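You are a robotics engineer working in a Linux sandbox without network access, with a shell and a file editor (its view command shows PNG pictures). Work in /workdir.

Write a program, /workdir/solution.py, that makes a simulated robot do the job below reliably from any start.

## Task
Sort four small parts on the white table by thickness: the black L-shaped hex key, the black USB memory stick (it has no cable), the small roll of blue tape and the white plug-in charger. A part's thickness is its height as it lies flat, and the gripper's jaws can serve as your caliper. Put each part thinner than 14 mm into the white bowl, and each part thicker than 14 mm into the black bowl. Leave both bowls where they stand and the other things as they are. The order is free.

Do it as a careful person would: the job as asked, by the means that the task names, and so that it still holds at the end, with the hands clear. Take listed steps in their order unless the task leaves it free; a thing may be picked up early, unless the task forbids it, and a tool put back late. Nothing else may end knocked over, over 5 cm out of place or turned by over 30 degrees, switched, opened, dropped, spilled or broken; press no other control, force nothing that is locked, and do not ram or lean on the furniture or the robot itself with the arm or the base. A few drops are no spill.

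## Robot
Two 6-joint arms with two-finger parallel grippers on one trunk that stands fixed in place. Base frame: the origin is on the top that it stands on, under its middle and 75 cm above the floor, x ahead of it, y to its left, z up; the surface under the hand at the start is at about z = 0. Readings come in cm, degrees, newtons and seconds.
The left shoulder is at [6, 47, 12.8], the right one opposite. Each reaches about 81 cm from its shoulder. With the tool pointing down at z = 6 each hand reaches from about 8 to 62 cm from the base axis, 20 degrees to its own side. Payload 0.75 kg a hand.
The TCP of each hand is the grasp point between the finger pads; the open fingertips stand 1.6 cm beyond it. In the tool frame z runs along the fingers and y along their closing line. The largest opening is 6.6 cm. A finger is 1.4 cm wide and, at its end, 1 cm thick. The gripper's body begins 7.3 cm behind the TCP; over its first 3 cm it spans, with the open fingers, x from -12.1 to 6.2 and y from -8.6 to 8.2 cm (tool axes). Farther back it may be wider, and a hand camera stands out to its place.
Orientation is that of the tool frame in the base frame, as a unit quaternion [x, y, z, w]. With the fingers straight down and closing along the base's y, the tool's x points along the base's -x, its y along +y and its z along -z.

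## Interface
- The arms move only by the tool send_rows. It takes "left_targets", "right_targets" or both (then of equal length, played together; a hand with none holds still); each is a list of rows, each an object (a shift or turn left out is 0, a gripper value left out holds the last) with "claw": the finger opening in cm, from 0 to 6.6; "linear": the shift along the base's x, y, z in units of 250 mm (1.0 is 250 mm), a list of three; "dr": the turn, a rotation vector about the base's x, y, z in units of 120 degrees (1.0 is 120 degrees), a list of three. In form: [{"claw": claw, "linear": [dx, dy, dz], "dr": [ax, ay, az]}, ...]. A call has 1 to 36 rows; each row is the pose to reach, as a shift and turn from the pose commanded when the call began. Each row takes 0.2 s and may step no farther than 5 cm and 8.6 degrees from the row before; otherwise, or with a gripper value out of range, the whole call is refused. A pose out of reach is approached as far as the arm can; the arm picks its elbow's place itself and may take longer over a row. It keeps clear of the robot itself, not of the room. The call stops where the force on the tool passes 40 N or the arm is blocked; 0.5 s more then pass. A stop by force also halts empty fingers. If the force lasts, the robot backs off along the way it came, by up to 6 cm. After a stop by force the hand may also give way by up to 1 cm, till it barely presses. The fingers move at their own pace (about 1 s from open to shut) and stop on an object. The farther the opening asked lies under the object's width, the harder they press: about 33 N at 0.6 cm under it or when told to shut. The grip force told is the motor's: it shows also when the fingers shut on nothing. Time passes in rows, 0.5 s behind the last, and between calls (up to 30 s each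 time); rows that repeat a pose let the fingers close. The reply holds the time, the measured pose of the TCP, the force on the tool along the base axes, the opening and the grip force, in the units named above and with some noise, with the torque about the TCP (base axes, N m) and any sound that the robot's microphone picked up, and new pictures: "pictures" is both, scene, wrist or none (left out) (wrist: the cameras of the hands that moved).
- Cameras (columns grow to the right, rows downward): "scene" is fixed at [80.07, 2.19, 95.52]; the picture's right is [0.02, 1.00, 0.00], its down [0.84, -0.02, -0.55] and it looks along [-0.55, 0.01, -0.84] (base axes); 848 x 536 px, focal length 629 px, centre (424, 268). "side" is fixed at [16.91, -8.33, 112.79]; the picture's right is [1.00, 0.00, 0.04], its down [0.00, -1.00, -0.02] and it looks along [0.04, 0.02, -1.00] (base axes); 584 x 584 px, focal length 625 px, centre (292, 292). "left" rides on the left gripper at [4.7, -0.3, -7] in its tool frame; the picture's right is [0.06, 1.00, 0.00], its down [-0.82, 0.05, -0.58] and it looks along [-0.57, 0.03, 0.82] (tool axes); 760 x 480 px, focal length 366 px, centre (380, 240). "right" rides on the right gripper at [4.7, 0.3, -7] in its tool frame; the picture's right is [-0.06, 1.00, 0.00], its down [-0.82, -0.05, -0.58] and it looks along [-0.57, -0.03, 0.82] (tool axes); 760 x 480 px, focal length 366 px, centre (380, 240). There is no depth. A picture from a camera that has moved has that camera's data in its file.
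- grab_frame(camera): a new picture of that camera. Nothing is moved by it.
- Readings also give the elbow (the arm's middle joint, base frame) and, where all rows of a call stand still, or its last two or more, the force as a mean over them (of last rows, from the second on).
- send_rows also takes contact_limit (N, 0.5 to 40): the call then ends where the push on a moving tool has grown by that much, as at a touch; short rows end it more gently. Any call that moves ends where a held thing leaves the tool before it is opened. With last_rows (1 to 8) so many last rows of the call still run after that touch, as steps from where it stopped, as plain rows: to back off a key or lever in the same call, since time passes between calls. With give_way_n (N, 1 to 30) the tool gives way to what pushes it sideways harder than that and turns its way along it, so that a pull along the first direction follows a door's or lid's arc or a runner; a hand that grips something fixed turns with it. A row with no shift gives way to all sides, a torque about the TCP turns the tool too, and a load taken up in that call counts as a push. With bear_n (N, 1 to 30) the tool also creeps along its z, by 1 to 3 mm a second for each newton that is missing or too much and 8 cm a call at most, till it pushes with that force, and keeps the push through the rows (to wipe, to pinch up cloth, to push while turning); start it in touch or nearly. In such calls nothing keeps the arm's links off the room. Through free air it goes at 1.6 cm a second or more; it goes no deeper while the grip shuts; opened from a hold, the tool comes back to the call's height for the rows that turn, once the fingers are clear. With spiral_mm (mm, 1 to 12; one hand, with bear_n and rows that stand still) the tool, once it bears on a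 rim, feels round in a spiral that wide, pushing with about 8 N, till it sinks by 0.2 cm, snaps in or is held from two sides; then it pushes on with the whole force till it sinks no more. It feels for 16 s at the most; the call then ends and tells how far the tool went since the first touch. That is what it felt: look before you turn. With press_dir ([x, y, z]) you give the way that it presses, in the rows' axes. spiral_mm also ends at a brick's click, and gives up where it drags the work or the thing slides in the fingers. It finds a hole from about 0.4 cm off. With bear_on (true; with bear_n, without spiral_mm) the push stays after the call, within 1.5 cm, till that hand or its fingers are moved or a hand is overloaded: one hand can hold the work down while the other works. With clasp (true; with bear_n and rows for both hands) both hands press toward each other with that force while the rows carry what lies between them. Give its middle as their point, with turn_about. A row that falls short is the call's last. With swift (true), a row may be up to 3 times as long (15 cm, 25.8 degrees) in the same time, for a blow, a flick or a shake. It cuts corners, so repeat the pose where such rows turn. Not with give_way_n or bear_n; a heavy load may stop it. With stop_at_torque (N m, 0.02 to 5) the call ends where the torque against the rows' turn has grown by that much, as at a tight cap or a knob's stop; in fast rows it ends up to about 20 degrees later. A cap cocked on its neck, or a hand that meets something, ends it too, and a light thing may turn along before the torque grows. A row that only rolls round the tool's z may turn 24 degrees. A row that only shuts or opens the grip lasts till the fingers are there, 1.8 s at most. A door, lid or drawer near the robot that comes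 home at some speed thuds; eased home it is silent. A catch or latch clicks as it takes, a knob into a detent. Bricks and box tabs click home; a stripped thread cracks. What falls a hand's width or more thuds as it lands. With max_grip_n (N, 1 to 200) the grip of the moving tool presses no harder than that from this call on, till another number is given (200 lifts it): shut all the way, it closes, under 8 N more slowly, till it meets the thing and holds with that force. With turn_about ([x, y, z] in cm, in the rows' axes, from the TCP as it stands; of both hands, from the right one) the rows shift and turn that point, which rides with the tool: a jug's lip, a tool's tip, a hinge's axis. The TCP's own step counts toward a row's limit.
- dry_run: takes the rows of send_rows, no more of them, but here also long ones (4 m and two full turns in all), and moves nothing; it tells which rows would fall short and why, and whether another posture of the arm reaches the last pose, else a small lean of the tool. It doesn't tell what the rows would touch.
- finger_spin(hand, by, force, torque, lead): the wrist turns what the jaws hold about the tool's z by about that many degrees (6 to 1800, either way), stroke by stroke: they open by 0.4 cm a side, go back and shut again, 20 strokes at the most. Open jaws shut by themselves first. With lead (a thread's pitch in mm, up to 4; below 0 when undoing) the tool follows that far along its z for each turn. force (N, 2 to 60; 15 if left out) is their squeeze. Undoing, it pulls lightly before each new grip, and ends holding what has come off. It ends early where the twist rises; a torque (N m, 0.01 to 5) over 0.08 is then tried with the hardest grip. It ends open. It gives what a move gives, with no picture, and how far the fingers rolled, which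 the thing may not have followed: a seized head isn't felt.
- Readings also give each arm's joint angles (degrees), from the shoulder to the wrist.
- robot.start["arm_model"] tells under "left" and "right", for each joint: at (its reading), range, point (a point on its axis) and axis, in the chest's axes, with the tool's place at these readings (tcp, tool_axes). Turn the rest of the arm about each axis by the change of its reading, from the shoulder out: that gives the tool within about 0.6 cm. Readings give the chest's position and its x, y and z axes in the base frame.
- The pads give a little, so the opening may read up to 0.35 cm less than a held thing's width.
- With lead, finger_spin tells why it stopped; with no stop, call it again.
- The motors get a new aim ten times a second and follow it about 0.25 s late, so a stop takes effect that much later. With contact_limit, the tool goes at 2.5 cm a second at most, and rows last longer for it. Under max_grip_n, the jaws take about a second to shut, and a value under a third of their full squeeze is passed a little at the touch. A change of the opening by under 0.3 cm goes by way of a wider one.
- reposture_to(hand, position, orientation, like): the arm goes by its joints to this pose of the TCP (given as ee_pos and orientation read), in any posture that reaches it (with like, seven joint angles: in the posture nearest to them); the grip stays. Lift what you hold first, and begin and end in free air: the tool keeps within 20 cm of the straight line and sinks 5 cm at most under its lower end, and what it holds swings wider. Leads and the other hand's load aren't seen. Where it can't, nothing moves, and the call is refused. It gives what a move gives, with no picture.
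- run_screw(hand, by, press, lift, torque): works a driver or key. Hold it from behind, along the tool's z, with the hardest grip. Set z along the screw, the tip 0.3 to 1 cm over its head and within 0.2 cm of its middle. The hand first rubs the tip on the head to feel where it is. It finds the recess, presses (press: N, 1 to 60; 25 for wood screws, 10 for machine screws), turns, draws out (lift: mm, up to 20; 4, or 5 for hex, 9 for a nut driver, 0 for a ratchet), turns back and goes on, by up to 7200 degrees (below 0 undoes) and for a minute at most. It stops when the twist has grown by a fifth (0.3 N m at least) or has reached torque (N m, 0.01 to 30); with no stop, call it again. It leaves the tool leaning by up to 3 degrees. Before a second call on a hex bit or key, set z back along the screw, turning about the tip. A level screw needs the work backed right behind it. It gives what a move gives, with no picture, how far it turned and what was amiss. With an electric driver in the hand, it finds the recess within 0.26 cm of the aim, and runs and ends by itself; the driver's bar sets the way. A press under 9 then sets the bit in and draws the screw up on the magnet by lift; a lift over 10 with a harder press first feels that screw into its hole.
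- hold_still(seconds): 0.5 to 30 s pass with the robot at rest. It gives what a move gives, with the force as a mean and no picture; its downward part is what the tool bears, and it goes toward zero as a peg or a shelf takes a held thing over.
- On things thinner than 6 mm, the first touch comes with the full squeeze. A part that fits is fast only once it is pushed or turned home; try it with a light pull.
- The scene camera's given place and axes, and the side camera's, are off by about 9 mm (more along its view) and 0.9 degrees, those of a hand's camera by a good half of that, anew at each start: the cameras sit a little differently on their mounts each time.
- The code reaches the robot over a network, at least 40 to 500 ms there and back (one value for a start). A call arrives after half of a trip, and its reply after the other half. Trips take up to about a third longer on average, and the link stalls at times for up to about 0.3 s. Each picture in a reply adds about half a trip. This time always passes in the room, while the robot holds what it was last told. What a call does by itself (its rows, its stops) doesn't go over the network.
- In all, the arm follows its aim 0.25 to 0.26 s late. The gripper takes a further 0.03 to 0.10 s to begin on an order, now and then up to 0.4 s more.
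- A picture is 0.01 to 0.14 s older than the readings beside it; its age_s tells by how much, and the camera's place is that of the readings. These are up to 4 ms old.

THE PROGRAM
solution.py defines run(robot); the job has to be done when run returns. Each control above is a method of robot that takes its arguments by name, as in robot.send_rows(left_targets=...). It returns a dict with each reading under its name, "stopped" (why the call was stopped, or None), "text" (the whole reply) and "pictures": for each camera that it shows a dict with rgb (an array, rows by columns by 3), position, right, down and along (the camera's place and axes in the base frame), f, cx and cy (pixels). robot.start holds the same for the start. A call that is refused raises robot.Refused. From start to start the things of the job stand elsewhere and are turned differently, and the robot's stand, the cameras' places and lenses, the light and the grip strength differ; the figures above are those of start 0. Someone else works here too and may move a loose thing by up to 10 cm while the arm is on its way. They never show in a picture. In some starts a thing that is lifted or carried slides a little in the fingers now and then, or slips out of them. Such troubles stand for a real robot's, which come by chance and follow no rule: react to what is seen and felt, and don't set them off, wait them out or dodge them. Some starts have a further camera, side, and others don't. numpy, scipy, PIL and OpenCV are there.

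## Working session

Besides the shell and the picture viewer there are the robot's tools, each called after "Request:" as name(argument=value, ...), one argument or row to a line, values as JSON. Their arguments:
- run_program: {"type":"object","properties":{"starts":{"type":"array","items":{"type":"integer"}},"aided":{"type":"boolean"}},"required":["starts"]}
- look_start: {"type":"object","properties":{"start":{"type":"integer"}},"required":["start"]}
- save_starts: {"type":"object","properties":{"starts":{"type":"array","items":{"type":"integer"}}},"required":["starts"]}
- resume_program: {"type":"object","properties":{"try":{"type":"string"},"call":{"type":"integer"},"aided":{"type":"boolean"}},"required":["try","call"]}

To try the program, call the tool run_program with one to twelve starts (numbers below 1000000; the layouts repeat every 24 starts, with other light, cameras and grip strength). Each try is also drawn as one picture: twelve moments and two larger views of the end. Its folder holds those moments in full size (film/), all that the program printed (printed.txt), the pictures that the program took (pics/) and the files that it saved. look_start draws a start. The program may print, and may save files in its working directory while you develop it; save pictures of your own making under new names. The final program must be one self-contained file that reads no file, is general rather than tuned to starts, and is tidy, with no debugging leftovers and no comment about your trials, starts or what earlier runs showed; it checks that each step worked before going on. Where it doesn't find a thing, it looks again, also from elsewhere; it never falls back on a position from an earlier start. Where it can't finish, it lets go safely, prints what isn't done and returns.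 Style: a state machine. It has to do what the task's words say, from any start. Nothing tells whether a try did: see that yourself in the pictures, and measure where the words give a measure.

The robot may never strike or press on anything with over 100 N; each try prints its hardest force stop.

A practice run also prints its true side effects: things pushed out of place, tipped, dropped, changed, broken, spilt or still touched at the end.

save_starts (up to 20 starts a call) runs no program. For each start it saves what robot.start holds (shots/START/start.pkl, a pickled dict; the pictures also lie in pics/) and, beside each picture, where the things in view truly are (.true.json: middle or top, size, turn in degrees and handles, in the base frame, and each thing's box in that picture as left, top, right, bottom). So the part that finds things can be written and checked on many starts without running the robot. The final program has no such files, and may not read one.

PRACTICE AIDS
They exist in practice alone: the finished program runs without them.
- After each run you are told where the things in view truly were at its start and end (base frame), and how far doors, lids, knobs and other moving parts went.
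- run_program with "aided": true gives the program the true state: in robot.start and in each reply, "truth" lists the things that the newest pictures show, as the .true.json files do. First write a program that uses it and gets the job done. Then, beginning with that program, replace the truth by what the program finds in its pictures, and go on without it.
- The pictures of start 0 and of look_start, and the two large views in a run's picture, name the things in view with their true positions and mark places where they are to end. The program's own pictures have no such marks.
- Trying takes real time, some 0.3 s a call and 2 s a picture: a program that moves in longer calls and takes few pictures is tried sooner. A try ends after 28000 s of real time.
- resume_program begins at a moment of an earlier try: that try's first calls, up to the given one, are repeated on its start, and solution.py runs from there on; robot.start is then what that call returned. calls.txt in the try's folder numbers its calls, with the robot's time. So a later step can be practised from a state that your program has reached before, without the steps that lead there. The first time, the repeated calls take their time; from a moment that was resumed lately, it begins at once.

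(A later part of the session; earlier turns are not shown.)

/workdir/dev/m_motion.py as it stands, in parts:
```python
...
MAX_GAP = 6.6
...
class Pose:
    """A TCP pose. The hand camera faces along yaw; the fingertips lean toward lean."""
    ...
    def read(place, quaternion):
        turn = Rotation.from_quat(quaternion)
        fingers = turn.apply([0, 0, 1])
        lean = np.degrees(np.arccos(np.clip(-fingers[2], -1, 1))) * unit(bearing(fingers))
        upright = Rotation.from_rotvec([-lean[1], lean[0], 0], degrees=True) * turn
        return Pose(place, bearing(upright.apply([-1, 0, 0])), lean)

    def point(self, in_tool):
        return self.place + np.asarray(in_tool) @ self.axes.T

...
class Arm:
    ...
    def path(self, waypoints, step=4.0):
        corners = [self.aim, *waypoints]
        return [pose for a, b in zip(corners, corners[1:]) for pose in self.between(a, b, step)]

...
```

Request:
run_program(
  starts=[30,4],
  aided=true,
)

```text
start 30: the program ran to its end; ended at 78 s after 61 calls; force stops 0; side effects: none; picture: runs/006_start30/film.png
truly, at the start (base frame, cm): usb stick middle [22.4, -8.5, 0.5], turned -151.0 degrees; cereal bowl middle [40.8, -18.5, 3.4], turned 0.0 degrees; usb charger middle [18.0, 15.3, 1.2], turned 169.0 degrees; takeout bowl middle [52.0, 8.6, 3.5], turned -20.0 degrees; insulating tape middle [31.9, -0.2, 1.0], turned 118.0 degrees; hex key middle [13.6, -18.2, 0.3], turned 11.0 degrees; banana middle [44.5, 24.2, 1.6]; marker pen middle [35.1, -38.0, 0.9], turned 0.0 degrees; chilli middle [40.9, 32.8, 0.9], turned 0.0 degrees; onion middle [56.1, -20.0, 3.9], turned 10.0 degrees; raisin bagel middle [41.0, 44.3, 1.9]
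truly, at the end (base frame, cm): usb stick middle [22.4, -8.5, 0.5], turned -151.0 degrees; cereal bowl middle [40.8, -18.5, 3.4], turned 0.0 degrees; usb charger middle [18.0, 15.3, 1.2], turned 169.0 degrees; takeout bowl middle [52.0, 8.6, 3.5], turned -20.0 degrees; insulating tape middle [31.9, -0.2, 0.9], turned 118.0 degrees; hex key middle [13.6, -18.2, 0.3], turned 11.0 degrees; banana middle [44.5, 24.2, 1.6]; marker pen middle [35.1, -38.0, 0.9], turned 0.0 degrees; onion middle [56.1, -20.0, 3.9], turned 10.0 degrees; chilli middle [40.9, 32.8, 0.9], turned 0.0 degrees; paper cup middle [70.1, -18.0, 5.6], turned 0.0 degrees; dinner plate middle [63.1, -40.0, 1.3], turned 0.0 degrees
0, -180.0]"]
DBG left [30.   47.01 28.  ] [39.59  2.64 15.44] ['time_s: 52.1', 'left hand out of reach, approached as far as the arm can: row 1 (row 1: the arm is stretched; short by 3.2 cm and 0.0 degrees)', "left joints allow a turn about the tool's z of: [170.0, -180.0]"]
usb charger left 0.6 13.14844570544789 58.28768495967097
DBG left [16.03674563 15.68161799 15.        ] [39.72  2.73 15.57] ['time_s: 62.0', 'left hand out of reach, approached as far as the arm can: row 1 (row 1: the arm is stretched; short by 2.7 cm and 0.0 degrees)', "left joints allow a turn about the tool's z of: [170.0, -180.0]"]
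DBG left [17.01837282 15.490809    9.        ] [40.48  2.85 10.37] ['time_s: 63.6', "left joints allow a turn about the tool's z of: [170.0, -180.0]"]
DBG left [18.  15.3  5.7] [41.53  2.39  8.35] ['time_s: 65.0', "left joints allow a turn about the tool's z of: [160.0, -180.0]"]
DBG left [-5.53 28.21  3.05] [18.14 15.66  4.99] ['time_s: 68.0', "left joints allow a turn about the tool's z of: [230.0, -110.0]"]
DBG left [-5.67 27.85  3.76] [17.96 15.4   5.58] ['time_s: 69.1', "left joints allow a turn about the tool's z of: [230.0, -110.0]"]
DBG left [-5.63 27.75  3.88] [18.02 15.36  5.67] ['time_s: 70.2', "left joints allow a turn about the tool's z of: [230.0, -110.0]"]
  settle [ 23.53 -12.91   2.65] [ 0.14  0.36 -0.71] [-0.04  0.1  -0.12] [ 0.02  0.06 -0.03]
DBG left [18.  15.3 17. ] [38.95  2.66 17.45] ['time_s: 73.0', 'left hand out of reach, approached as far as the arm can: row 9 (row 9: the arm is stretched; short by 3.1 cm and 4.0 degrees)', "left joints allow a turn about the tool's z of: [170.0, -170.0]"]
DBG left [47.39486097 12.44612721 17.        ] [39.83  2.23 17.33] ['time_s: 74.1', 'left hand out of reach, approached as far as the arm can: row 2 (row 2: the arm is stretched; short by 2.2 cm and 3.0 degrees)', "left joints allow a turn about the tool's z of: [170.0, -170.0]"]
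DBG left [52.   8.6 14. ] [39.83  2.26 16.82] ['time_s: 75.3', 'left hand out of reach, approached as far as the arm can: row 1 (row 1: the arm is stretched; short by 3.4 cm and 0.0 degrees)', "left joints allow a turn about the tool's z of: [170.0, -170.0]"]
DBG left [30.   47.01 28.  ] [40.02  2.08 15.92] ['time_s: 77.5', 'left hand out of reach, approached as far as the arm can: row 1 (row 1: the arm is stretched; short by 3.1 cm and 0.0 degrees)', "left joints allow a turn about the tool's z of: [170.0, -170.0]"]
['stopped', 'text', 'taken', 'truth', 'pictures']

start 4: the program ran to its end; ended at 66 s after 60 calls; force stops 0; side effects: none; picture: runs/006_start4/film.png
truly, at the start (base frame, cm): usb stick middle [13.3, -18.6, 0.5], turned 100.0 degrees; cereal bowl middle [31.2, -25.8, 3.4], turned 87.0 degrees; usb charger middle [14.0, 0.4, 1.2], turned 137.0 degrees; takeout bowl middle [43.6, -2.1, 3.5], turned 99.0 degrees; insulating tape middle [18.6, -8.9, 1.0], turned 69.0 degrees; hex key middle [11.8, -35.1, 0.3], turned 14.0 degrees; potato middle [29.9, 50.9, 2.6], turned 70.0 degrees; marker pen middle [27.2, -43.0, 0.9], turned 0.0 degrees; raisin bagel middle [41.0, 39.3, 1.9]; onion middle [48.2, -25.0, 3.9], turned 10.0 degrees; wide usb plug middle [24.6, 63.8, 0.3], turned -140.0 degrees; chilli middle [40.9, 27.8, 0.9], turned 0.0 degrees; dinner plate middle [55.2, -45.0, 1.3], turned 0.0 degrees; banana middle [44.5, 19.2, 1.6]; paper cup middle [62.2, -23.0, 5.6], turned 0.0 degrees
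truly, at the end (base frame, cm): usb stick middle [13.3, -18.6, 0.5], turned 100.0 degrees; cereal bowl middle [31.2, -25.8, 3.4], turned 87.0 degrees; usb charger middle [14.0, 0.4, 1.2], turned 137.0 degrees; takeout bowl middle [43.6, -2.1, 3.5], turned 99.0 degrees; insulating tape middle [18.6, -8.9, 1.0], turned 69.0 degrees; hex key middle [11.8, -35.1, 0.3], turned 14.0 degrees; potato middle [29.9, 50.9, 2.6], turned 70.0 degrees; raisin bagel middle [41.0, 39.3, 1.9]; chilli middle [40.9, 27.8, 0.9], turned 0.0 degrees; marker pen middle [27.2, -43.0, 0.9], turned 0.0 degrees; banana middle [44.5, 19.2, 1.6]; cross screwdriver middle [31.0, 81.0, 1.5], turned 8.0 degrees; long usb cable middle [53.8, 72.0, 0.2]
ight joints allow a turn about the tool's z of: [200.0, -150.0]"]
DBG right [ 12.9  -15.63  -6.22] [ 13.25 -18.71   5.36] ['time_s: 22.9', "right joints allow a turn about the tool's z of: [200.0, -150.0]"]
DBG right [ 12.95 -15.52  -5.88] [ 13.18 -18.97   5.38] ['time_s: 23.9', "right joints allow a turn about the tool's z of: [200.0, -150.0]"]
  settle [ 0.41 -3.06 12.2 ] [-0.01  0.09 -0.28] [-0.05 -0.11 -0.34] [-0.12 -0.37 -0.32]
DBG right [ 13.3 -18.6  17. ] [ 13.87 -21.74  28.27] ['time_s: 25.9', "right joints allow a turn about the tool's z of: [200.0, -140.0]"]
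insulating tape right 0.0 10.032200180959924 -2.705094197487824
DBG right [ 17.8832641  -10.76716085  15.        ] [ 18.62 -13.59  25.76] ['time_s: 28.3', "right joints allow a turn about the tool's z of: [170.0, -170.0]"]
DBG right [18.24163205 -9.83358043  9.        ] [ 18.77 -13.04  20.87] ['time_s: 29.6', "right joints allow a turn about the tool's z of: [170.0, -170.0]"]
DBG right [18.6 -8.9  5.7] [ 19.21 -12.19  17.75] ['time_s: 30.8', "right joints allow a turn about the tool's z of: [170.0, -170.0]"]
DBG right [17.99 -5.61 -6.35] [18.54 -8.64  5.71] ['time_s: 32.5', "right joints allow a turn about the tool's z of: [170.0, -170.0]"]
DBG right [18.05 -5.87 -6.36] [18.48 -8.85  5.53] ['time_s: 33.6', "right joints allow a turn about the tool's z of: [170.0, -170.0]"]
DBG right [18.17 -5.92 -6.19] [18.5  -8.88  5.5 ] ['time_s: 34.5', "right joints allow a turn about the tool's z of: [170.0, -170.0]"]
  settle [ 0.61 -3.29 12.05] [-0.06  0.26  0.01] [-0.12  0.05 -0.17] [-0.1   0.02 -0.2 ]
DBG right [18.6 -8.9 17. ] [ 19.63 -11.84  27.33] ['time_s: 36.5', "right joints allow a turn about the tool's z of: [170.0, -170.0]"]
DBG right [ 26.60760298 -29.66133262  17.        ] [ 27.68 -32.47  28.46] ['time_s: 38.9', "right joints allow a turn about the tool's z of: [180.0, -160.0]"]
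DBG right [ 31.2 -25.8  14. ] [ 31.62 -29.07  25.48] ['time_s: 40.3', "right joints allow a turn about the tool's z of: [180.0, -170.0]"]
DBG right [ 30.   -46.98  28.  ] [ 31.18 -50.19  39.22] ['time_s: 43.4', "right joints allow a turn about the tool's z of: [180.0, -160.0]"]
usb charger left 0.4 5.269998936454511 37.27480928442253
  settle [-0.47 -0.06  0.03] [ 0.15  0.17 -0.24] [ 0.09  0.24 -0.26] [ 0.13 -0.05  0.04]
DBG left [39.9536073  2.6648526 17.       ] [39.82  2.59 14.7 ] ['time_s: 58.5', "left joints allow a turn about the tool's z of: [170.0, -170.0]"]
['stopped', 'text', 'taken', 'truth', 'pictures']
```

```bash
cd /workdir; cat > dev/data.py <<'E'
import pickle,cv2,numpy as np,json,glob
def load(run):
    L=pickle.load(open(f'runs/{run}/log.pkl','rb'))
    for e in L: e['pic']['rgb']=cv2.imdecode(e['pic']['rgb'],1); e['run']=run
    return L
def grid(ims,n,scale=1.0,name='dev/m0.jpg'):
    h=max(i.shape[0] for i in ims); w=max(i.shape[1] for i in ims)
    ims=[cv2.copyMakeBorder(i,0,h-i.shape[0],0,w-i.shape[1],0) for i in ims]
    while len(ims)%n: ims.append(np.zeros_like(ims[0]))
    G=np.vstack([np.hstack(ims[i:i+n]) for i in range(0,len(ims),n)])
    if scale!=1: G=cv2.resize(G,None,fx=scale,fy=scale,interpolation=cv2.INTER_AREA)
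    cv2.imwrite(name,G,[1,90])
E
python3 - <<'E'
import sys; sys.path.insert(0,'dev')
from data import *
L=load('005_start5'); M=load('005_start33')
g=lambda L,t:[e for e in L if e['tag']==t][0]['pic']['rgb'][:,:,::-1]
grid([g(L,'usb charger 15'),g(L,'usb charger 9'),g(L,'usb charger 5'),g(M,'hex key 15'),g(M,'hex key 5'),g(M,'usb stick 5'),g(M,'cereal bowl far'),g(M,'cereal bowl near'),g(M,'takeout bowl near')],3,.75)
E
```

```text
(no output)
```

View /workdir/dev/m0.jpg

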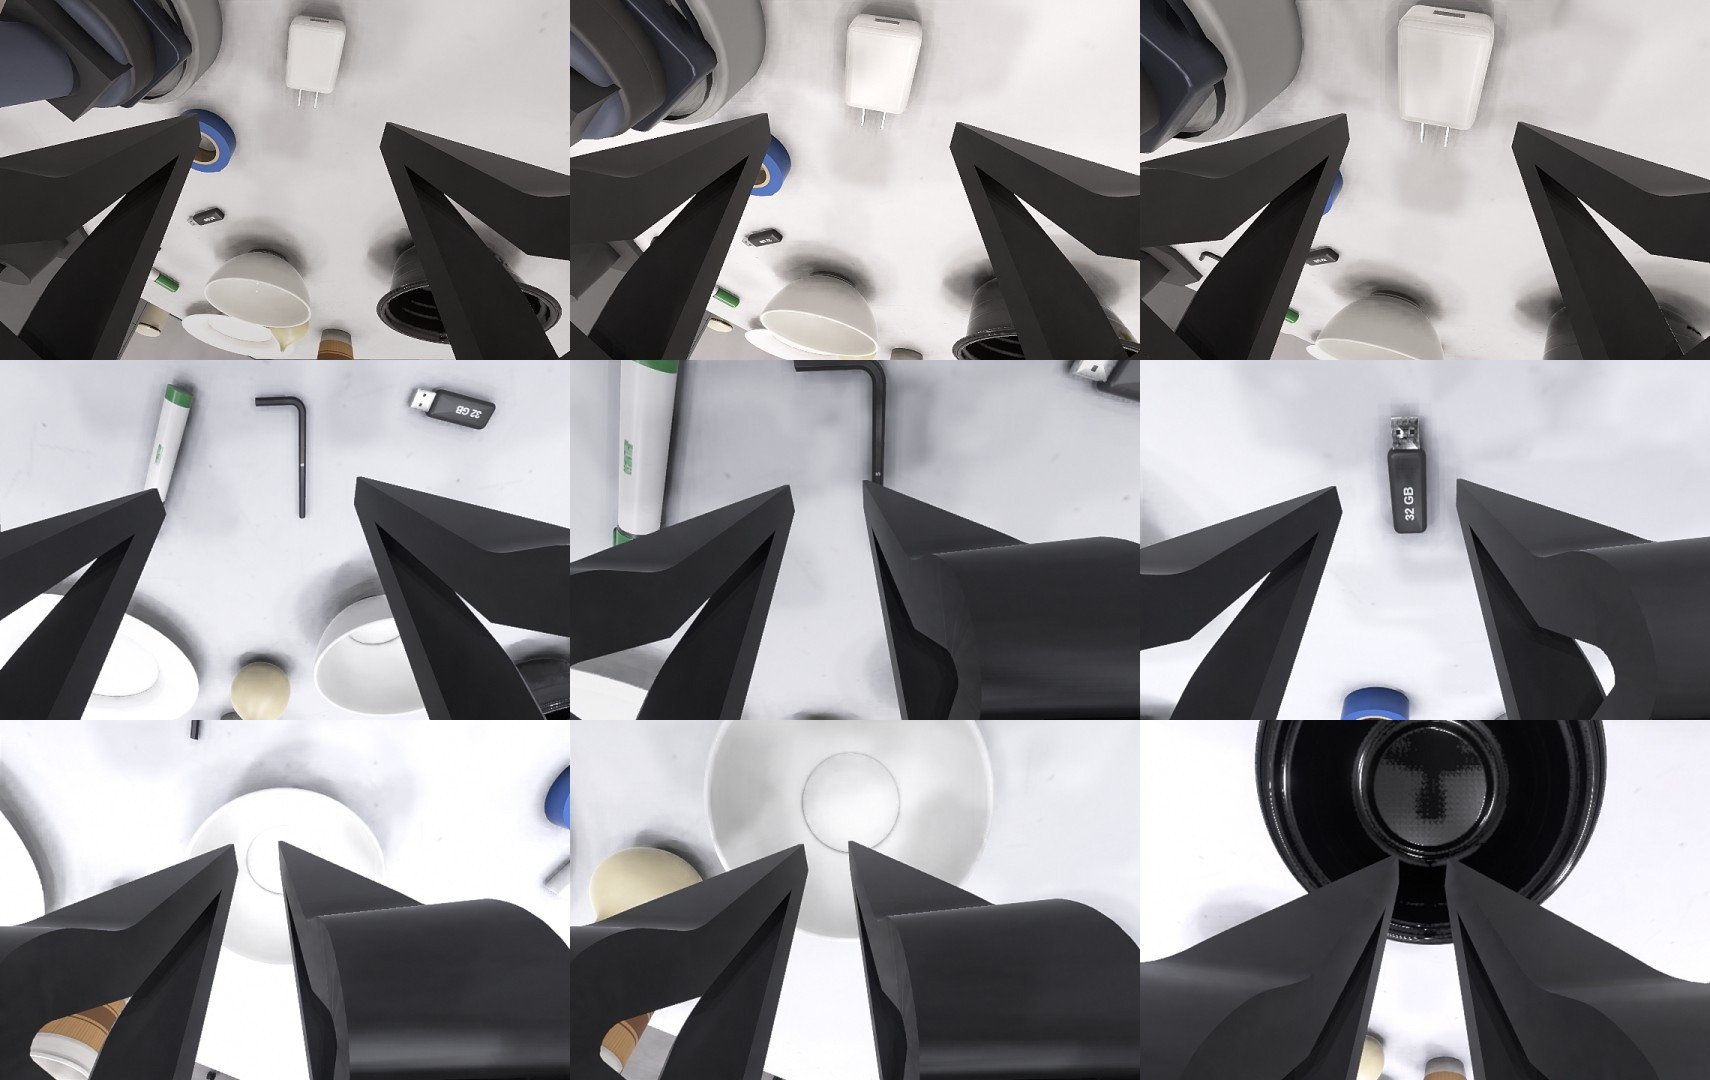

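```bash
cd /workdir; cat > dev/tips.py <<'E'
import sys; sys.path.insert(0,'dev')
from data import *
from scipy.spatial.transform import Rotation as Rot
from scipy.optimize import least_squares
obs=[]; crops=[]
for s in range(40):
    st=pickle.load(open(f'shots/{s}/start.pkl','rb'))
    for h in('left','right'):
        p=st['pictures'][h]; R=Rot.from_quat(st[h+'_orientation']).as_matrix(); t=np.array(st[h+'_ee_pos'])
        C=R.T@(p['position']-t); M=np.array([R.T@p[k] for k in('right','down','along')])
        v=p['rgb'].max(2).astype(np.float32); tb=np.percentile(v,85)
        m=(v<0.55*tb).astype(np.uint8)
        n,lab=cv2.connectedComponents(m)
        o=dict(s=s,h=h,C=C,M=M,f=p['f'],gap=st[h+'_finger_gap']); ok=True
        for side,seed in((-1,(280,60)),(1,(290,700))):
            sub=(lab==lab[seed])&(lab>0); 
            if side<0: sub[:,380:]=0
            else: sub[:,:380]=0
            sub=sub if side<0 else sub[:,::-1]
            ys,xs=np.nonzero(sub[:330]); 
            if len(ys)==0: ok=False; continue
            y0=ys.min(); x0=xs[ys<=y0+1].max()
            cols=np.arange(x0-120,x0-15); rows=np.arange(y0+50,y0+130)
            if x0<130 or y0<100: ok=False; continue
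            up=np.array([np.argmax(sub[:,c]) for c in cols]); inn=np.array([759-np.argmax(sub[r,::-1]) for r in rows])
            bl=np.arange(y0+4,y0+22); blx=np.array([759-np.argmax(sub[r,::-1]) for r in bl])
            for a,b in((cols,up),(rows,inn),(bl,blx)):
                if np.abs(np.polyval(np.polyfit(a,b,1),a)-b).max()>2: ok=False
            F=lambda x:(x if side<0 else 759-x)
            o[side]=dict(tip=np.array([F(x0),y0-.5]),up=np.c_[F(cols),up-.5][::20],inn=np.c_[F(inn+.5),rows][::15],bl=np.c_[F(blx+.5),bl][::6])
        if ok: obs.append(o)
print(len(obs)); print(obs[0]['C'],obs[0]['M'],obs[1]['C'])
def pj(o,d,P):
    q=(P-(o['C']+d))@o['M'].T; return np.array([379.5,239.5])+o['f']*q[...,:2]/q[...,2:]
def ld(a,b,pts):
    t=(b-a)/np.linalg.norm(b-a); return (pts-a)@np.array([-t[1],t[0]])
def res(x):
    ax,az,ay,cx,ex,ey,dx,dy=x[:8]; r=[]
    for o,d in zip(obs,x[8:].reshape(-1,3)):
        for s in(-1,1):
            g=o['gap']/2; P=lambda x,y,z:pj(o,d,np.array([x,s*(g+y),z]))
            B=P(ax,0,az); A=P(ax,ay,az); C=P(cx,0,az); E=P(ex,ey,-1); D=P(dx,dy,-1); f=o[s]
            r+=list(B-f['tip'])+list(ld(A,E,f['up']))+list(ld(C,D,f['inn']))+list(ld(B,C,f['bl']))
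        r+=list(d/0.5)
    return np.array(r)
x0=np.r_[.4,1.6,.2,-.4,1,1.2,-1,0,np.zeros(3*len(obs))]
r=least_squares(res,x0,loss='soft_l1'); print(np.round(r.x[:8],2),np.sqrt(np.mean(r.fun**2)))
D=r.x[8:].reshape(-1,3); print(D.mean(0),D.std(0),np.abs(D).max(0))
T=np.array([[*o[-1]['tip'],*o[1]['tip']] for o in obs]); print(T.min(0),T.max(0))
E
python3 dev/tips.py
python3 - <<'E'
import sys; sys.path.insert(0,'/workdir/dev')
from data import *
ims=[]
for s in range(24):
    st=pickle.load(open(f'shots/{s}/start.pkl','rb'))
    for c in('scene','side'):
        t=[t for t in json.load(open(f'shots/{s}/pics/000_{c}.true.json'))['things'] if t['name']=='usb charger']
        if not t: continue
        b=t[0]['box']; cx,cy=(b[0]+b[2])/2,(b[1]+b[3])/2
        ims.append(cv2.resize(cv2.getRectSubPix(st['pictures'][c]['rgb'][:,:,::-1].copy(),(60,60),(cx,cy)),None,fx=2.5,fy=2.5,interpolation=cv2.INTER_CUBIC))
grid(ims,10)
E
```

```text
4
[ 4.76626746 -0.29153194 -7.01686565] [[ 0.059439    0.99826825  0.00235063]
 [-0.81733155  0.05009478 -0.57401156]
 [-0.57306709  0.03220759  0.81887308]] [ 4.8060189  -0.25997637 -6.98472581]
[ 0.74  1.52  0.14 -0.24  1.34  0.91 -0.98  0.16] 0.5132292957383425
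[ 1.80281106e-05 -6.27937469e-02 -4.47572998e-02] [0.28760601 0.14597191 0.39715786] [0.31450047 0.27466922 0.66741402]
[234.  166.5 506.  156.5] [264.  178.5 515.  191.5]
```

View /workdir/dev/m0.jpg

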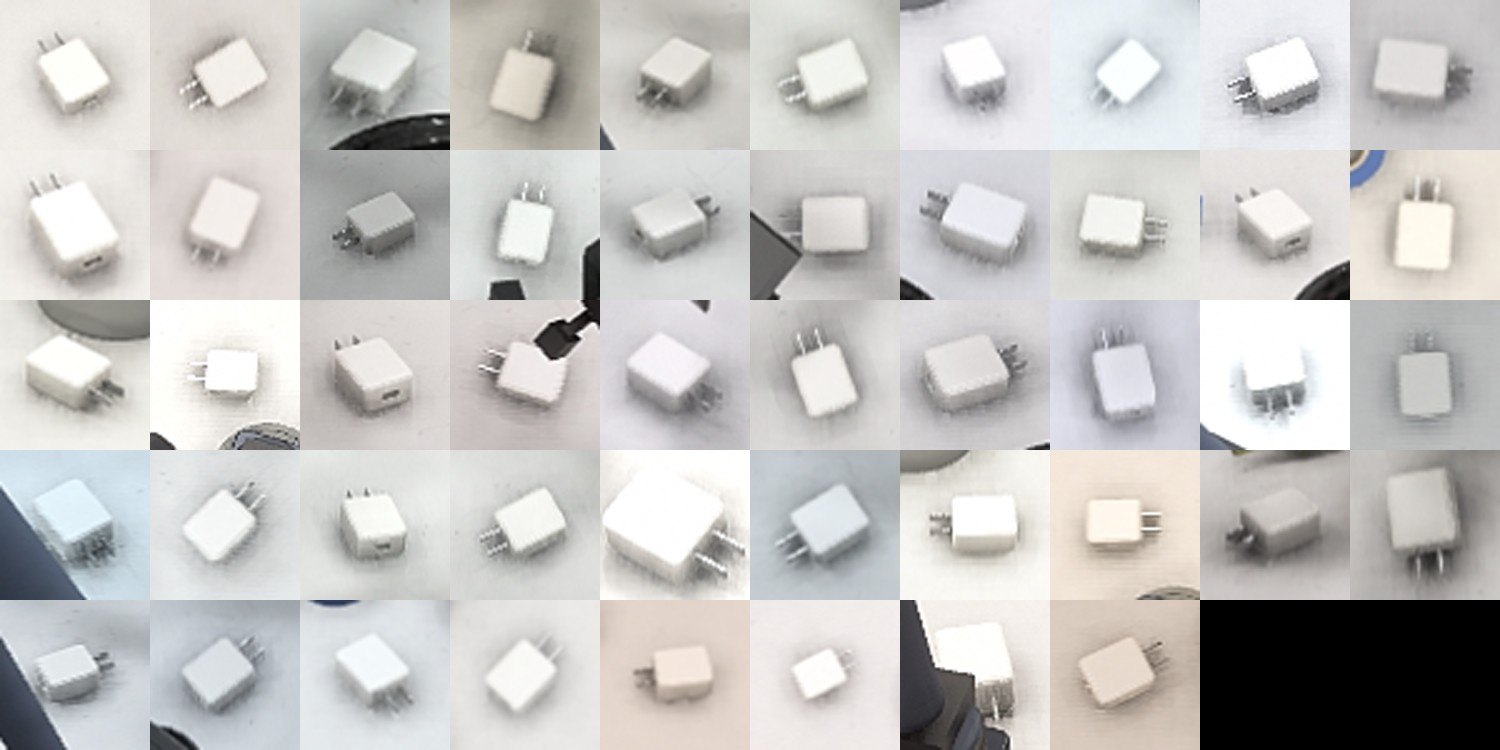

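```bash
cd /workdir; python3 - <<'E'
s=open('dev/tips.py').read()
s=s.replace("m=(v<0.55*tb).astype(np.uint8)","m=(v<0.5*tb).astype(np.uint8); m[300:]=0")
s=s.replace("sub=(lab==lab[seed])&(lab>0); ","half=lab[:,:380] if side<0 else lab[:,380:]; sub=lab==np.argmax(np.bincount(half.ravel())[1:])+1")
s=s.replace("rows=np.arange(y0+50,y0+130)","rows=np.arange(y0+45,y0+95)").replace("cols=np.arange(x0-120,x0-15)","cols=np.arange(x0-100,x0-15)")
s=s.replace("sub[:330]","sub[:300]").replace("if x0<130 or y0<100:","if x0<130 or y0<100 or y0>230:")
s=s.replace("y0+95)","min(299,y0+95))").replace("bl=np.arange(y0+4,y0+22)","bl=np.arange(y0+4,y0+19)")
open('dev/tips.py','w').write(s)
E
time python3 dev/tips.py
```

```text
11
[ 4.76159746  0.33129576 -7.0329178 ] [[-5.94040567e-02  9.98288108e-01 -9.43788387e-04]
 [-8.16467909e-01 -4.91283094e-02 -5.75320747e-01]
 [-5.74348254e-01 -3.34656351e-02  8.17906587e-01]] [ 4.64148425 -0.30490317 -7.01638497]
[ 0.97  1.34  0.11 -0.03  1.48  1.04 -0.86  0.23] 2.724566325139206
[0.0159157  0.00994871 0.00705825] [0.26794375 0.34242671 0.41686075] [0.55033621 0.9219578  0.83164303]
[208.  147.5 483.  151.5] [265.  190.5 579.  204.5]
real	0m7.196s
user	0m8.563s
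sys	0m0.355s
```

```bash
cd /workdir; python3 - <<'E'
import sys; sys.path.insert(0,'/workdir/dev')
from data import *
ims=[]
for s in range(6):
    st=pickle.load(open(f'shots/{s}/start.pkl','rb'))
    for h in('left','right'):
        im=st['pictures'][h]['rgb'][120:320,150:350,::-1]
        ims.append(cv2.resize(im,None,fx=1.5,fy=1.5,interpolation=cv2.INTER_CUBIC))
grid(ims,6)
E
```

```text
(no output)
```

View /workdir/dev/m0.jpg

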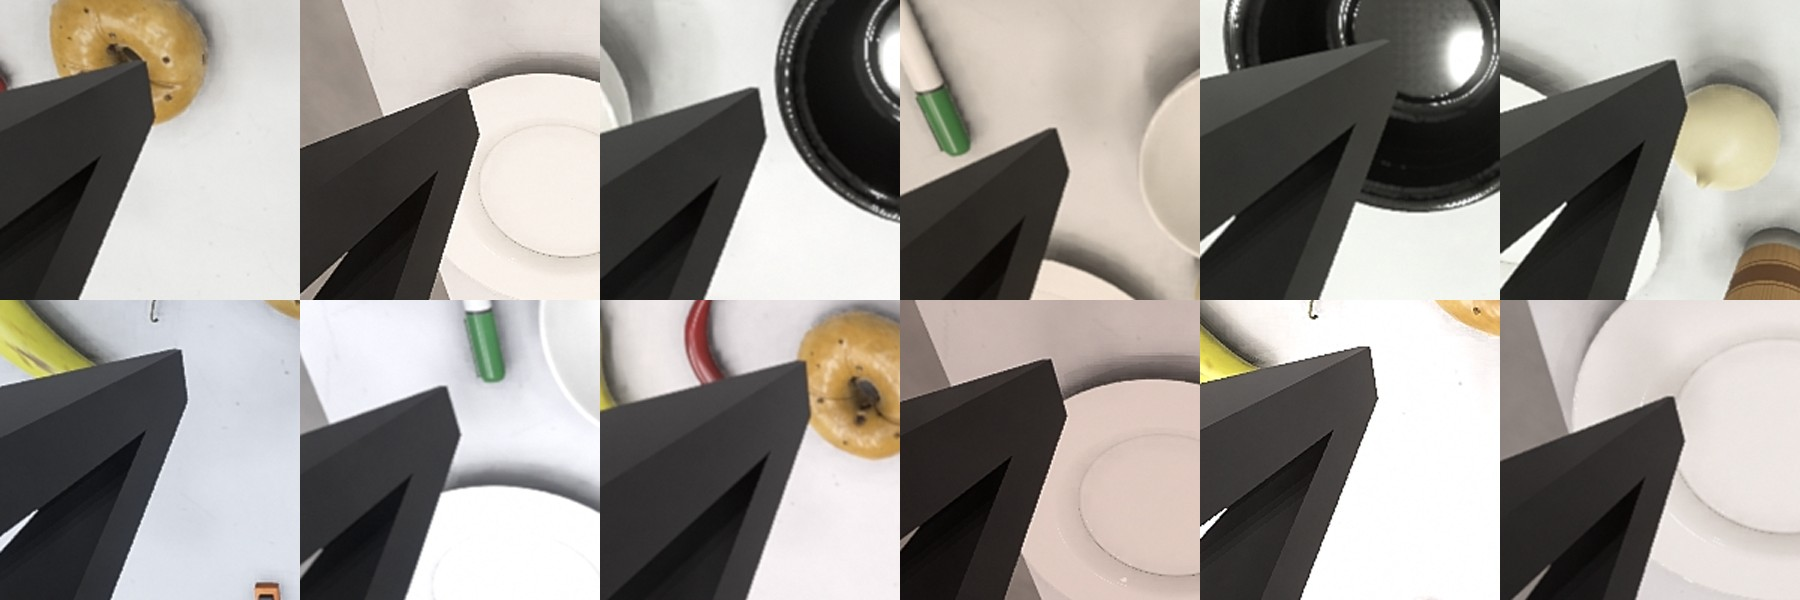

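```bash
cd /workdir; cat > dev/tips2.py <<'E'
import sys; sys.path.insert(0,'dev')
from data import *
from scipy.spatial.transform import Rotation as Rot
from scipy.optimize import least_squares
from scipy import ndimage
import itertools
obs=[]
for s in range(40):
    st=pickle.load(open(f'shots/{s}/start.pkl','rb'))
    for h in('left','right'):
        p=st['pictures'][h]; R=Rot.from_quat(st[h+'_orientation']).as_matrix(); t=np.array(st[h+'_ee_pos'])
        obs.append(dict(s=s,h=h,C=R.T@(p['position']-t),M=np.array([R.T@p[k] for k in('right','down','along')]),f=p['f'],gap=st[h+'_finger_gap'],v=np.log(p['rgb'].max(2).astype(np.float32)+10)))
def pj(o,d,P):
    q=(P-(o['C']+d))@o['M'].T; return np.array([379.5,239.5])+o['f']*q[...,:2]/q[...,2:]
def model(x,gap):
    ax,az,ay,cx,ex,ey,dx,dy=x; P=[];Tn=[]
    for s in(-1,1):
        V=np.array([[ex,ey,-1],[ax,ay,az],[ax,0,az],[cx,0,az],[dx,dy,-1]]); V[:,1]=s*(V[:,1]+gap/2)
        for i,n in((0,10),(2,8),(3,10)):
            for u in (np.arange(n)+.5)/n: P.append(V[i]+u*(V[i+1]-V[i])); Tn.append(-s*(V[i+1]-V[i]))
    return np.array(P),np.array(Tn)
def normals(o,d,P,Tn):
    t=pj(o,d,P+.01*Tn)-pj(o,d,P); t/=np.linalg.norm(t,axis=-1,keepdims=True); return np.stack([t[...,1],-t[...,0]],-1)
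def samp(v,uv): return ndimage.map_coordinates(v,[uv[...,1],uv[...,0]],order=1,mode='nearest')
x=np.array([.6,1.55,.14,-.4,1.2,.91,-1.1,.16])
for o in obs:
    P,Tn=model(x,o['gap']); d=np.zeros(3)
    for span,n,w in((1.6,17,6),(.25,11,3)):
        D=(d+np.array(list(itertools.product(np.linspace(-span,span,n),repeat=3))))[:,None]
        uv=pj(o,D,P); N=normals(o,D,P,Tn)
        sc=np.clip(samp(o['v'],uv+w*N)-samp(o['v'],uv-w*N),-.7,.7).mean(1); d=D[np.argmax(sc),0]
    o['d']=d; o['sc']=sc.max()
print(np.round(sorted(o['sc'] for o in obs),2))
G=[o for o in obs if o['sc']>.55]
for it in range(3):
    for o in G:
        P,Tn=model(x,o['gap']); uv=pj(o,o['d'],P); N=normals(o,o['d'],P,Tn); k=np.arange(-5,5.01,.25)
        prof=samp(np.exp(o['v']),uv[:,None]+k[:,None]*N[:,None]); g=ndimage.gaussian_filter1d(prof,3,axis=1,order=1)
        o['e']=uv+k[g.argmax(1)][:,None]*N; o['N']=N
    def res(y):
        r=[]
        for o,d in zip(G,y[8:].reshape(-1,3)):
            P,_=model(y[:8],o['gap']); r+=[((pj(o,d,P)-o['e'])*o['N']).sum(1)/.4,d/.5]
        return np.concatenate(r)
    S=np.zeros((len(G)*59,8+3*len(G))); S[:,:8]=1
    for i in range(len(G)): S[59*i:59*i+59,8+3*i:11+3*i]=1
    r=least_squares(res,np.r_[x,np.ravel([o['d'] for o in G])],loss='soft_l1',jac_sparsity=S,max_nfev=40); x=r.x[:8]; D=r.x[8:].reshape(-1,3)
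    for o,d in zip(G,D): o['d']=d
    print(np.round(x,2),np.median(np.abs(r.fun))*.4,D.mean(0).round(2),D.std(0).round(2),np.abs(D).max(0).round(2))
E
time python3 dev/tips2.py
```

```text
[0.39 0.39 0.4  0.44 0.45 0.46 0.47 0.48 0.55 0.57 0.6  0.62 0.64 0.65
 0.66 0.66 0.66 0.67 0.68 0.69 0.69 0.69 0.69 0.69 0.69 0.69 0.69 0.69
 0.69 0.69 0.69 0.69 0.69 0.69 0.69 0.7  0.7  0.7  0.7  0.7  0.7  0.7
 0.7  0.7  0.7  0.7  0.7  0.7  0.7  0.7  0.7  0.7  0.7  0.7  0.7  0.7
 0.7  0.7  0.7  0.7  0.7  0.7  0.7  0.7  0.7  0.7  0.7  0.7  0.7  0.7
 0.7  0.7  0.7  0.7  0.7  0.7  0.7  0.7  0.7  0.7 ]
[ 0.73  1.42  0.19 -0.26  1.21  1.27 -1.14  0.24] 0.26851068340869766 [-0.04  0.01 -0.22] [0.43 0.33 0.5 ] [0.93 0.96 1.15]
[ 0.76  1.6   0.2  -0.22  1.27  1.39 -1.18  0.27] 0.26396190350949755 [ 0.    0.01 -0.04] [0.43 0.33 0.5 ] [0.98 0.96 1.32]
[ 0.77  1.64  0.2  -0.21  1.28  1.42 -1.19  0.27] 0.2649653642935238 [0.01 0.01 0.  ] [0.43 0.33 0.51] [0.99 0.96 1.36]
real	1m4.288s
user	1m2.338s
sys	0m2.083s
```

```bash
cd /workdir; cat > dev/m_view.py <<'E'


# --------------------------------------------------------------------------------------
# Pictures
# --------------------------------------------------------------------------------------

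def sample(image, pixels):
    return ndimage.map_coordinates(image, [pixels[..., 1], pixels[..., 0]], order=1, mode="nearest")


def finger_edge(side, gap):
    """The corners of one finger's outline as the hand camera sees it (tool frame)."""
    corners = np.array([[1.28, 1.42, -1.0], [0.77, 0.2, 1.62], [0.77, 0, 1.62],
                        [-0.21, 0, 1.62], [-1.19, 0.27, -1.0]])
    corners[:, 1] = side * (corners[:, 1] + gap / 2)
    return corners


class View:
    """A picture with its camera. A hand camera's view also knows where the fingers are."""

    def __init__(self, picture, hand=None, gap=MAX_GAP, mount=(0, 0, 0)):
        self.hand, self.gap = hand, gap
        self.axes = np.array([picture["right"], picture["down"], picture["along"]], float)
        self.position = np.array(picture["position"], float)
        self.focal = picture["f"]
        self.centre = np.array([picture["cx"], picture["cy"]]) - 0.5
        rgb = cv2.GaussianBlur(np.asarray(picture["rgb"], np.float32), (0, 0), 0.8)
        self.free = np.ones(rgb.shape[:2], np.float32)
        if hand is not None:
            self.position += hand.axes @ mount
            self.cover_fingers()
        grey = rgb.mean(axis=2)
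        low, high = np.percentile(grey[self.free > 0], [70, 90])
        table = np.median(rgb[(grey >= low) & (grey <= high) & (self.free > 0)], axis=0)
        self.colour = rgb / np.maximum(table, 1)
        red, _, blue = np.moveaxis(self.colour, 2, 0)
        self.channels = {"dark": -np.log(self.colour.max(axis=2) + 0.05),
                         "white": np.log(self.colour.min(axis=2) + 0.05),
                         "blue": np.clip((blue - red) / (blue + red + 0.1), 0, 0.4)}

    def project(self, points):
        seen = (points - self.position) @ self.axes.T
        return self.centre + self.focal * seen[..., :2] / np.maximum(seen[..., 2:], 1e-3)

    def sees(self, pixels):
        return ndimage.map_coordinates(self.free, [pixels[..., 1], pixels[..., 0]], order=0) > 0

    def cover_fingers(self):
        for side in (-1, 1):
            _, _, near, far, root = self.project(self.hand.point(finger_edge(side, self.gap)))
            outward = np.array([side, 0])
            corners = [near + 900 * outward + [0, 130], near - 5 * outward - [0, 5],
                       far - 5 * outward, far + 9 * (root - far) - 5 * outward, [380 + 2000 * side, 2000]]
            cv2.fillPoly(self.free, [np.round(corners).astype(np.int32)], 0)

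    def plan(self, image, corner, size, height, scale):
        """The image as seen from above on a level plane; rows run along y, columns along x."""
        camera = np.array([[self.focal, 0, self.centre[0]], [0, self.focal, self.centre[1]], [0, 0, 1]])
        plane = np.column_stack([[1 / scale, 0, 0], [0, 1 / scale, 0],
                                 np.r_[corner, height] - self.position])
        shape = tuple(int(n) for n in np.multiply(size, scale))
        warped = cv2.warpPerspective(image, camera @ self.axes @ plane, shape,
                                     flags=cv2.INTER_LINEAR | cv2.WARP_INVERSE_MAP)
        a, b, c = self.axes[2] @ plane
        warped[a * np.arange(shape[0]) + b * np.arange(shape[1])[:, None] + c < 1] = 0
        return warped


def find_mount(views):
    """How far a hand camera sits off its given place (tool frame), from the fingers' outline.

    Returns the offset and the share of the outline that was found there.
    """
    def contrast(view, offsets, width):
        points, runs = [], []
        for side in (-1, 1):
            corners = finger_edge(side, view.gap)
            for first in (0, 2, 3):
                run = corners[first + 1] - corners[first]
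                points += [corners[first] + share * run for share in np.linspace(0.05, 0.95, 9)]
                runs += [-side * run] * 9
        points = np.array(points) - offsets[:, None]
        pixels = view.project(view.hand.point(points))
        run = view.project(view.hand.point(points + 0.01 * np.array(runs))) - pixels
        out = width * run[..., ::-1] * [1, -1] / np.linalg.norm(run, axis=-1, keepdims=True)
        dark = view.channels["dark"]
        return np.tanh((sample(dark, pixels - out) - sample(dark, pixels + out)) / 0.7).mean(axis=1)

    best = np.zeros(3)
    for span, count, width in ((1.8, 19, 6.0), (0.25, 9, 3.0), (0.08, 7, 1.5)):
        offsets = best + np.array(list(itertools.product(np.linspace(-span, span, count), repeat=3)))
        scores = np.mean([contrast(view, offsets, width) for view in views], axis=0)
        best = offsets[np.argmax(scores)]
    return best, float(scores.max())
E
cat > dev/lib.py <<'E'
import sys,os; sys.path.insert(0,'/workdir/dev')
from data import *
for _n in ('head','motion','view','find'):
    if os.path.exists(f'/workdir/dev/m_{_n}.py'): exec(compile(open(f'/workdir/dev/m_{_n}.py').read(),f'm_{_n}.py','exec'))
def views(run):
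    L=load(run); mount={}
    for h in('left','right'):
        E=[e for e in L if e['cam']==h and e['gap']>6.4][:2]
        if E: mount[h]=find_mount([View(e['pic'],Pose.read(*e['pose']),e['gap']) for e in E])[0]
    for e in L:
        if e['cam'] in('left','right'): yield e,View(e['pic'],Pose.read(*e['pose']),e['gap'],mount[e['cam']])
        else: yield e,View(e['pic'])
E
python3 - <<'E'
import sys; sys.path.insert(0,'/workdir/dev')
from lib import *
H={'hex key':.25,'usb stick':.6,'insulating tape':1.9,'usb charger':2.1}
ims=[]
for run in('005_start5','005_start33'):
    for e,v in views(run):
        if e['tag'].endswith(' 15'):
            n=e['tag'][:-3]; t=e['truth'][n]
            im=v.plan((np.clip(v.colour*200,0,255)*(.5+.5*v.free[...,None])).astype(np.uint8),np.array(t['centre'][:2])-7,(14,14),H[n],30)
            im=cv2.warpAffine(im,cv2.getRotationMatrix2D((210,210),t['yaw'],1),(420,420))[:,:,::-1].copy()
            for k in range(15): 
                for j in range(15): cv2.circle(im,(30*k,30*j),2 if (k==7 or j==7) else 1,(0,0,255),-1)
            ims.append(im)
grid(ims,4)
E
```

```text
(no output)
```

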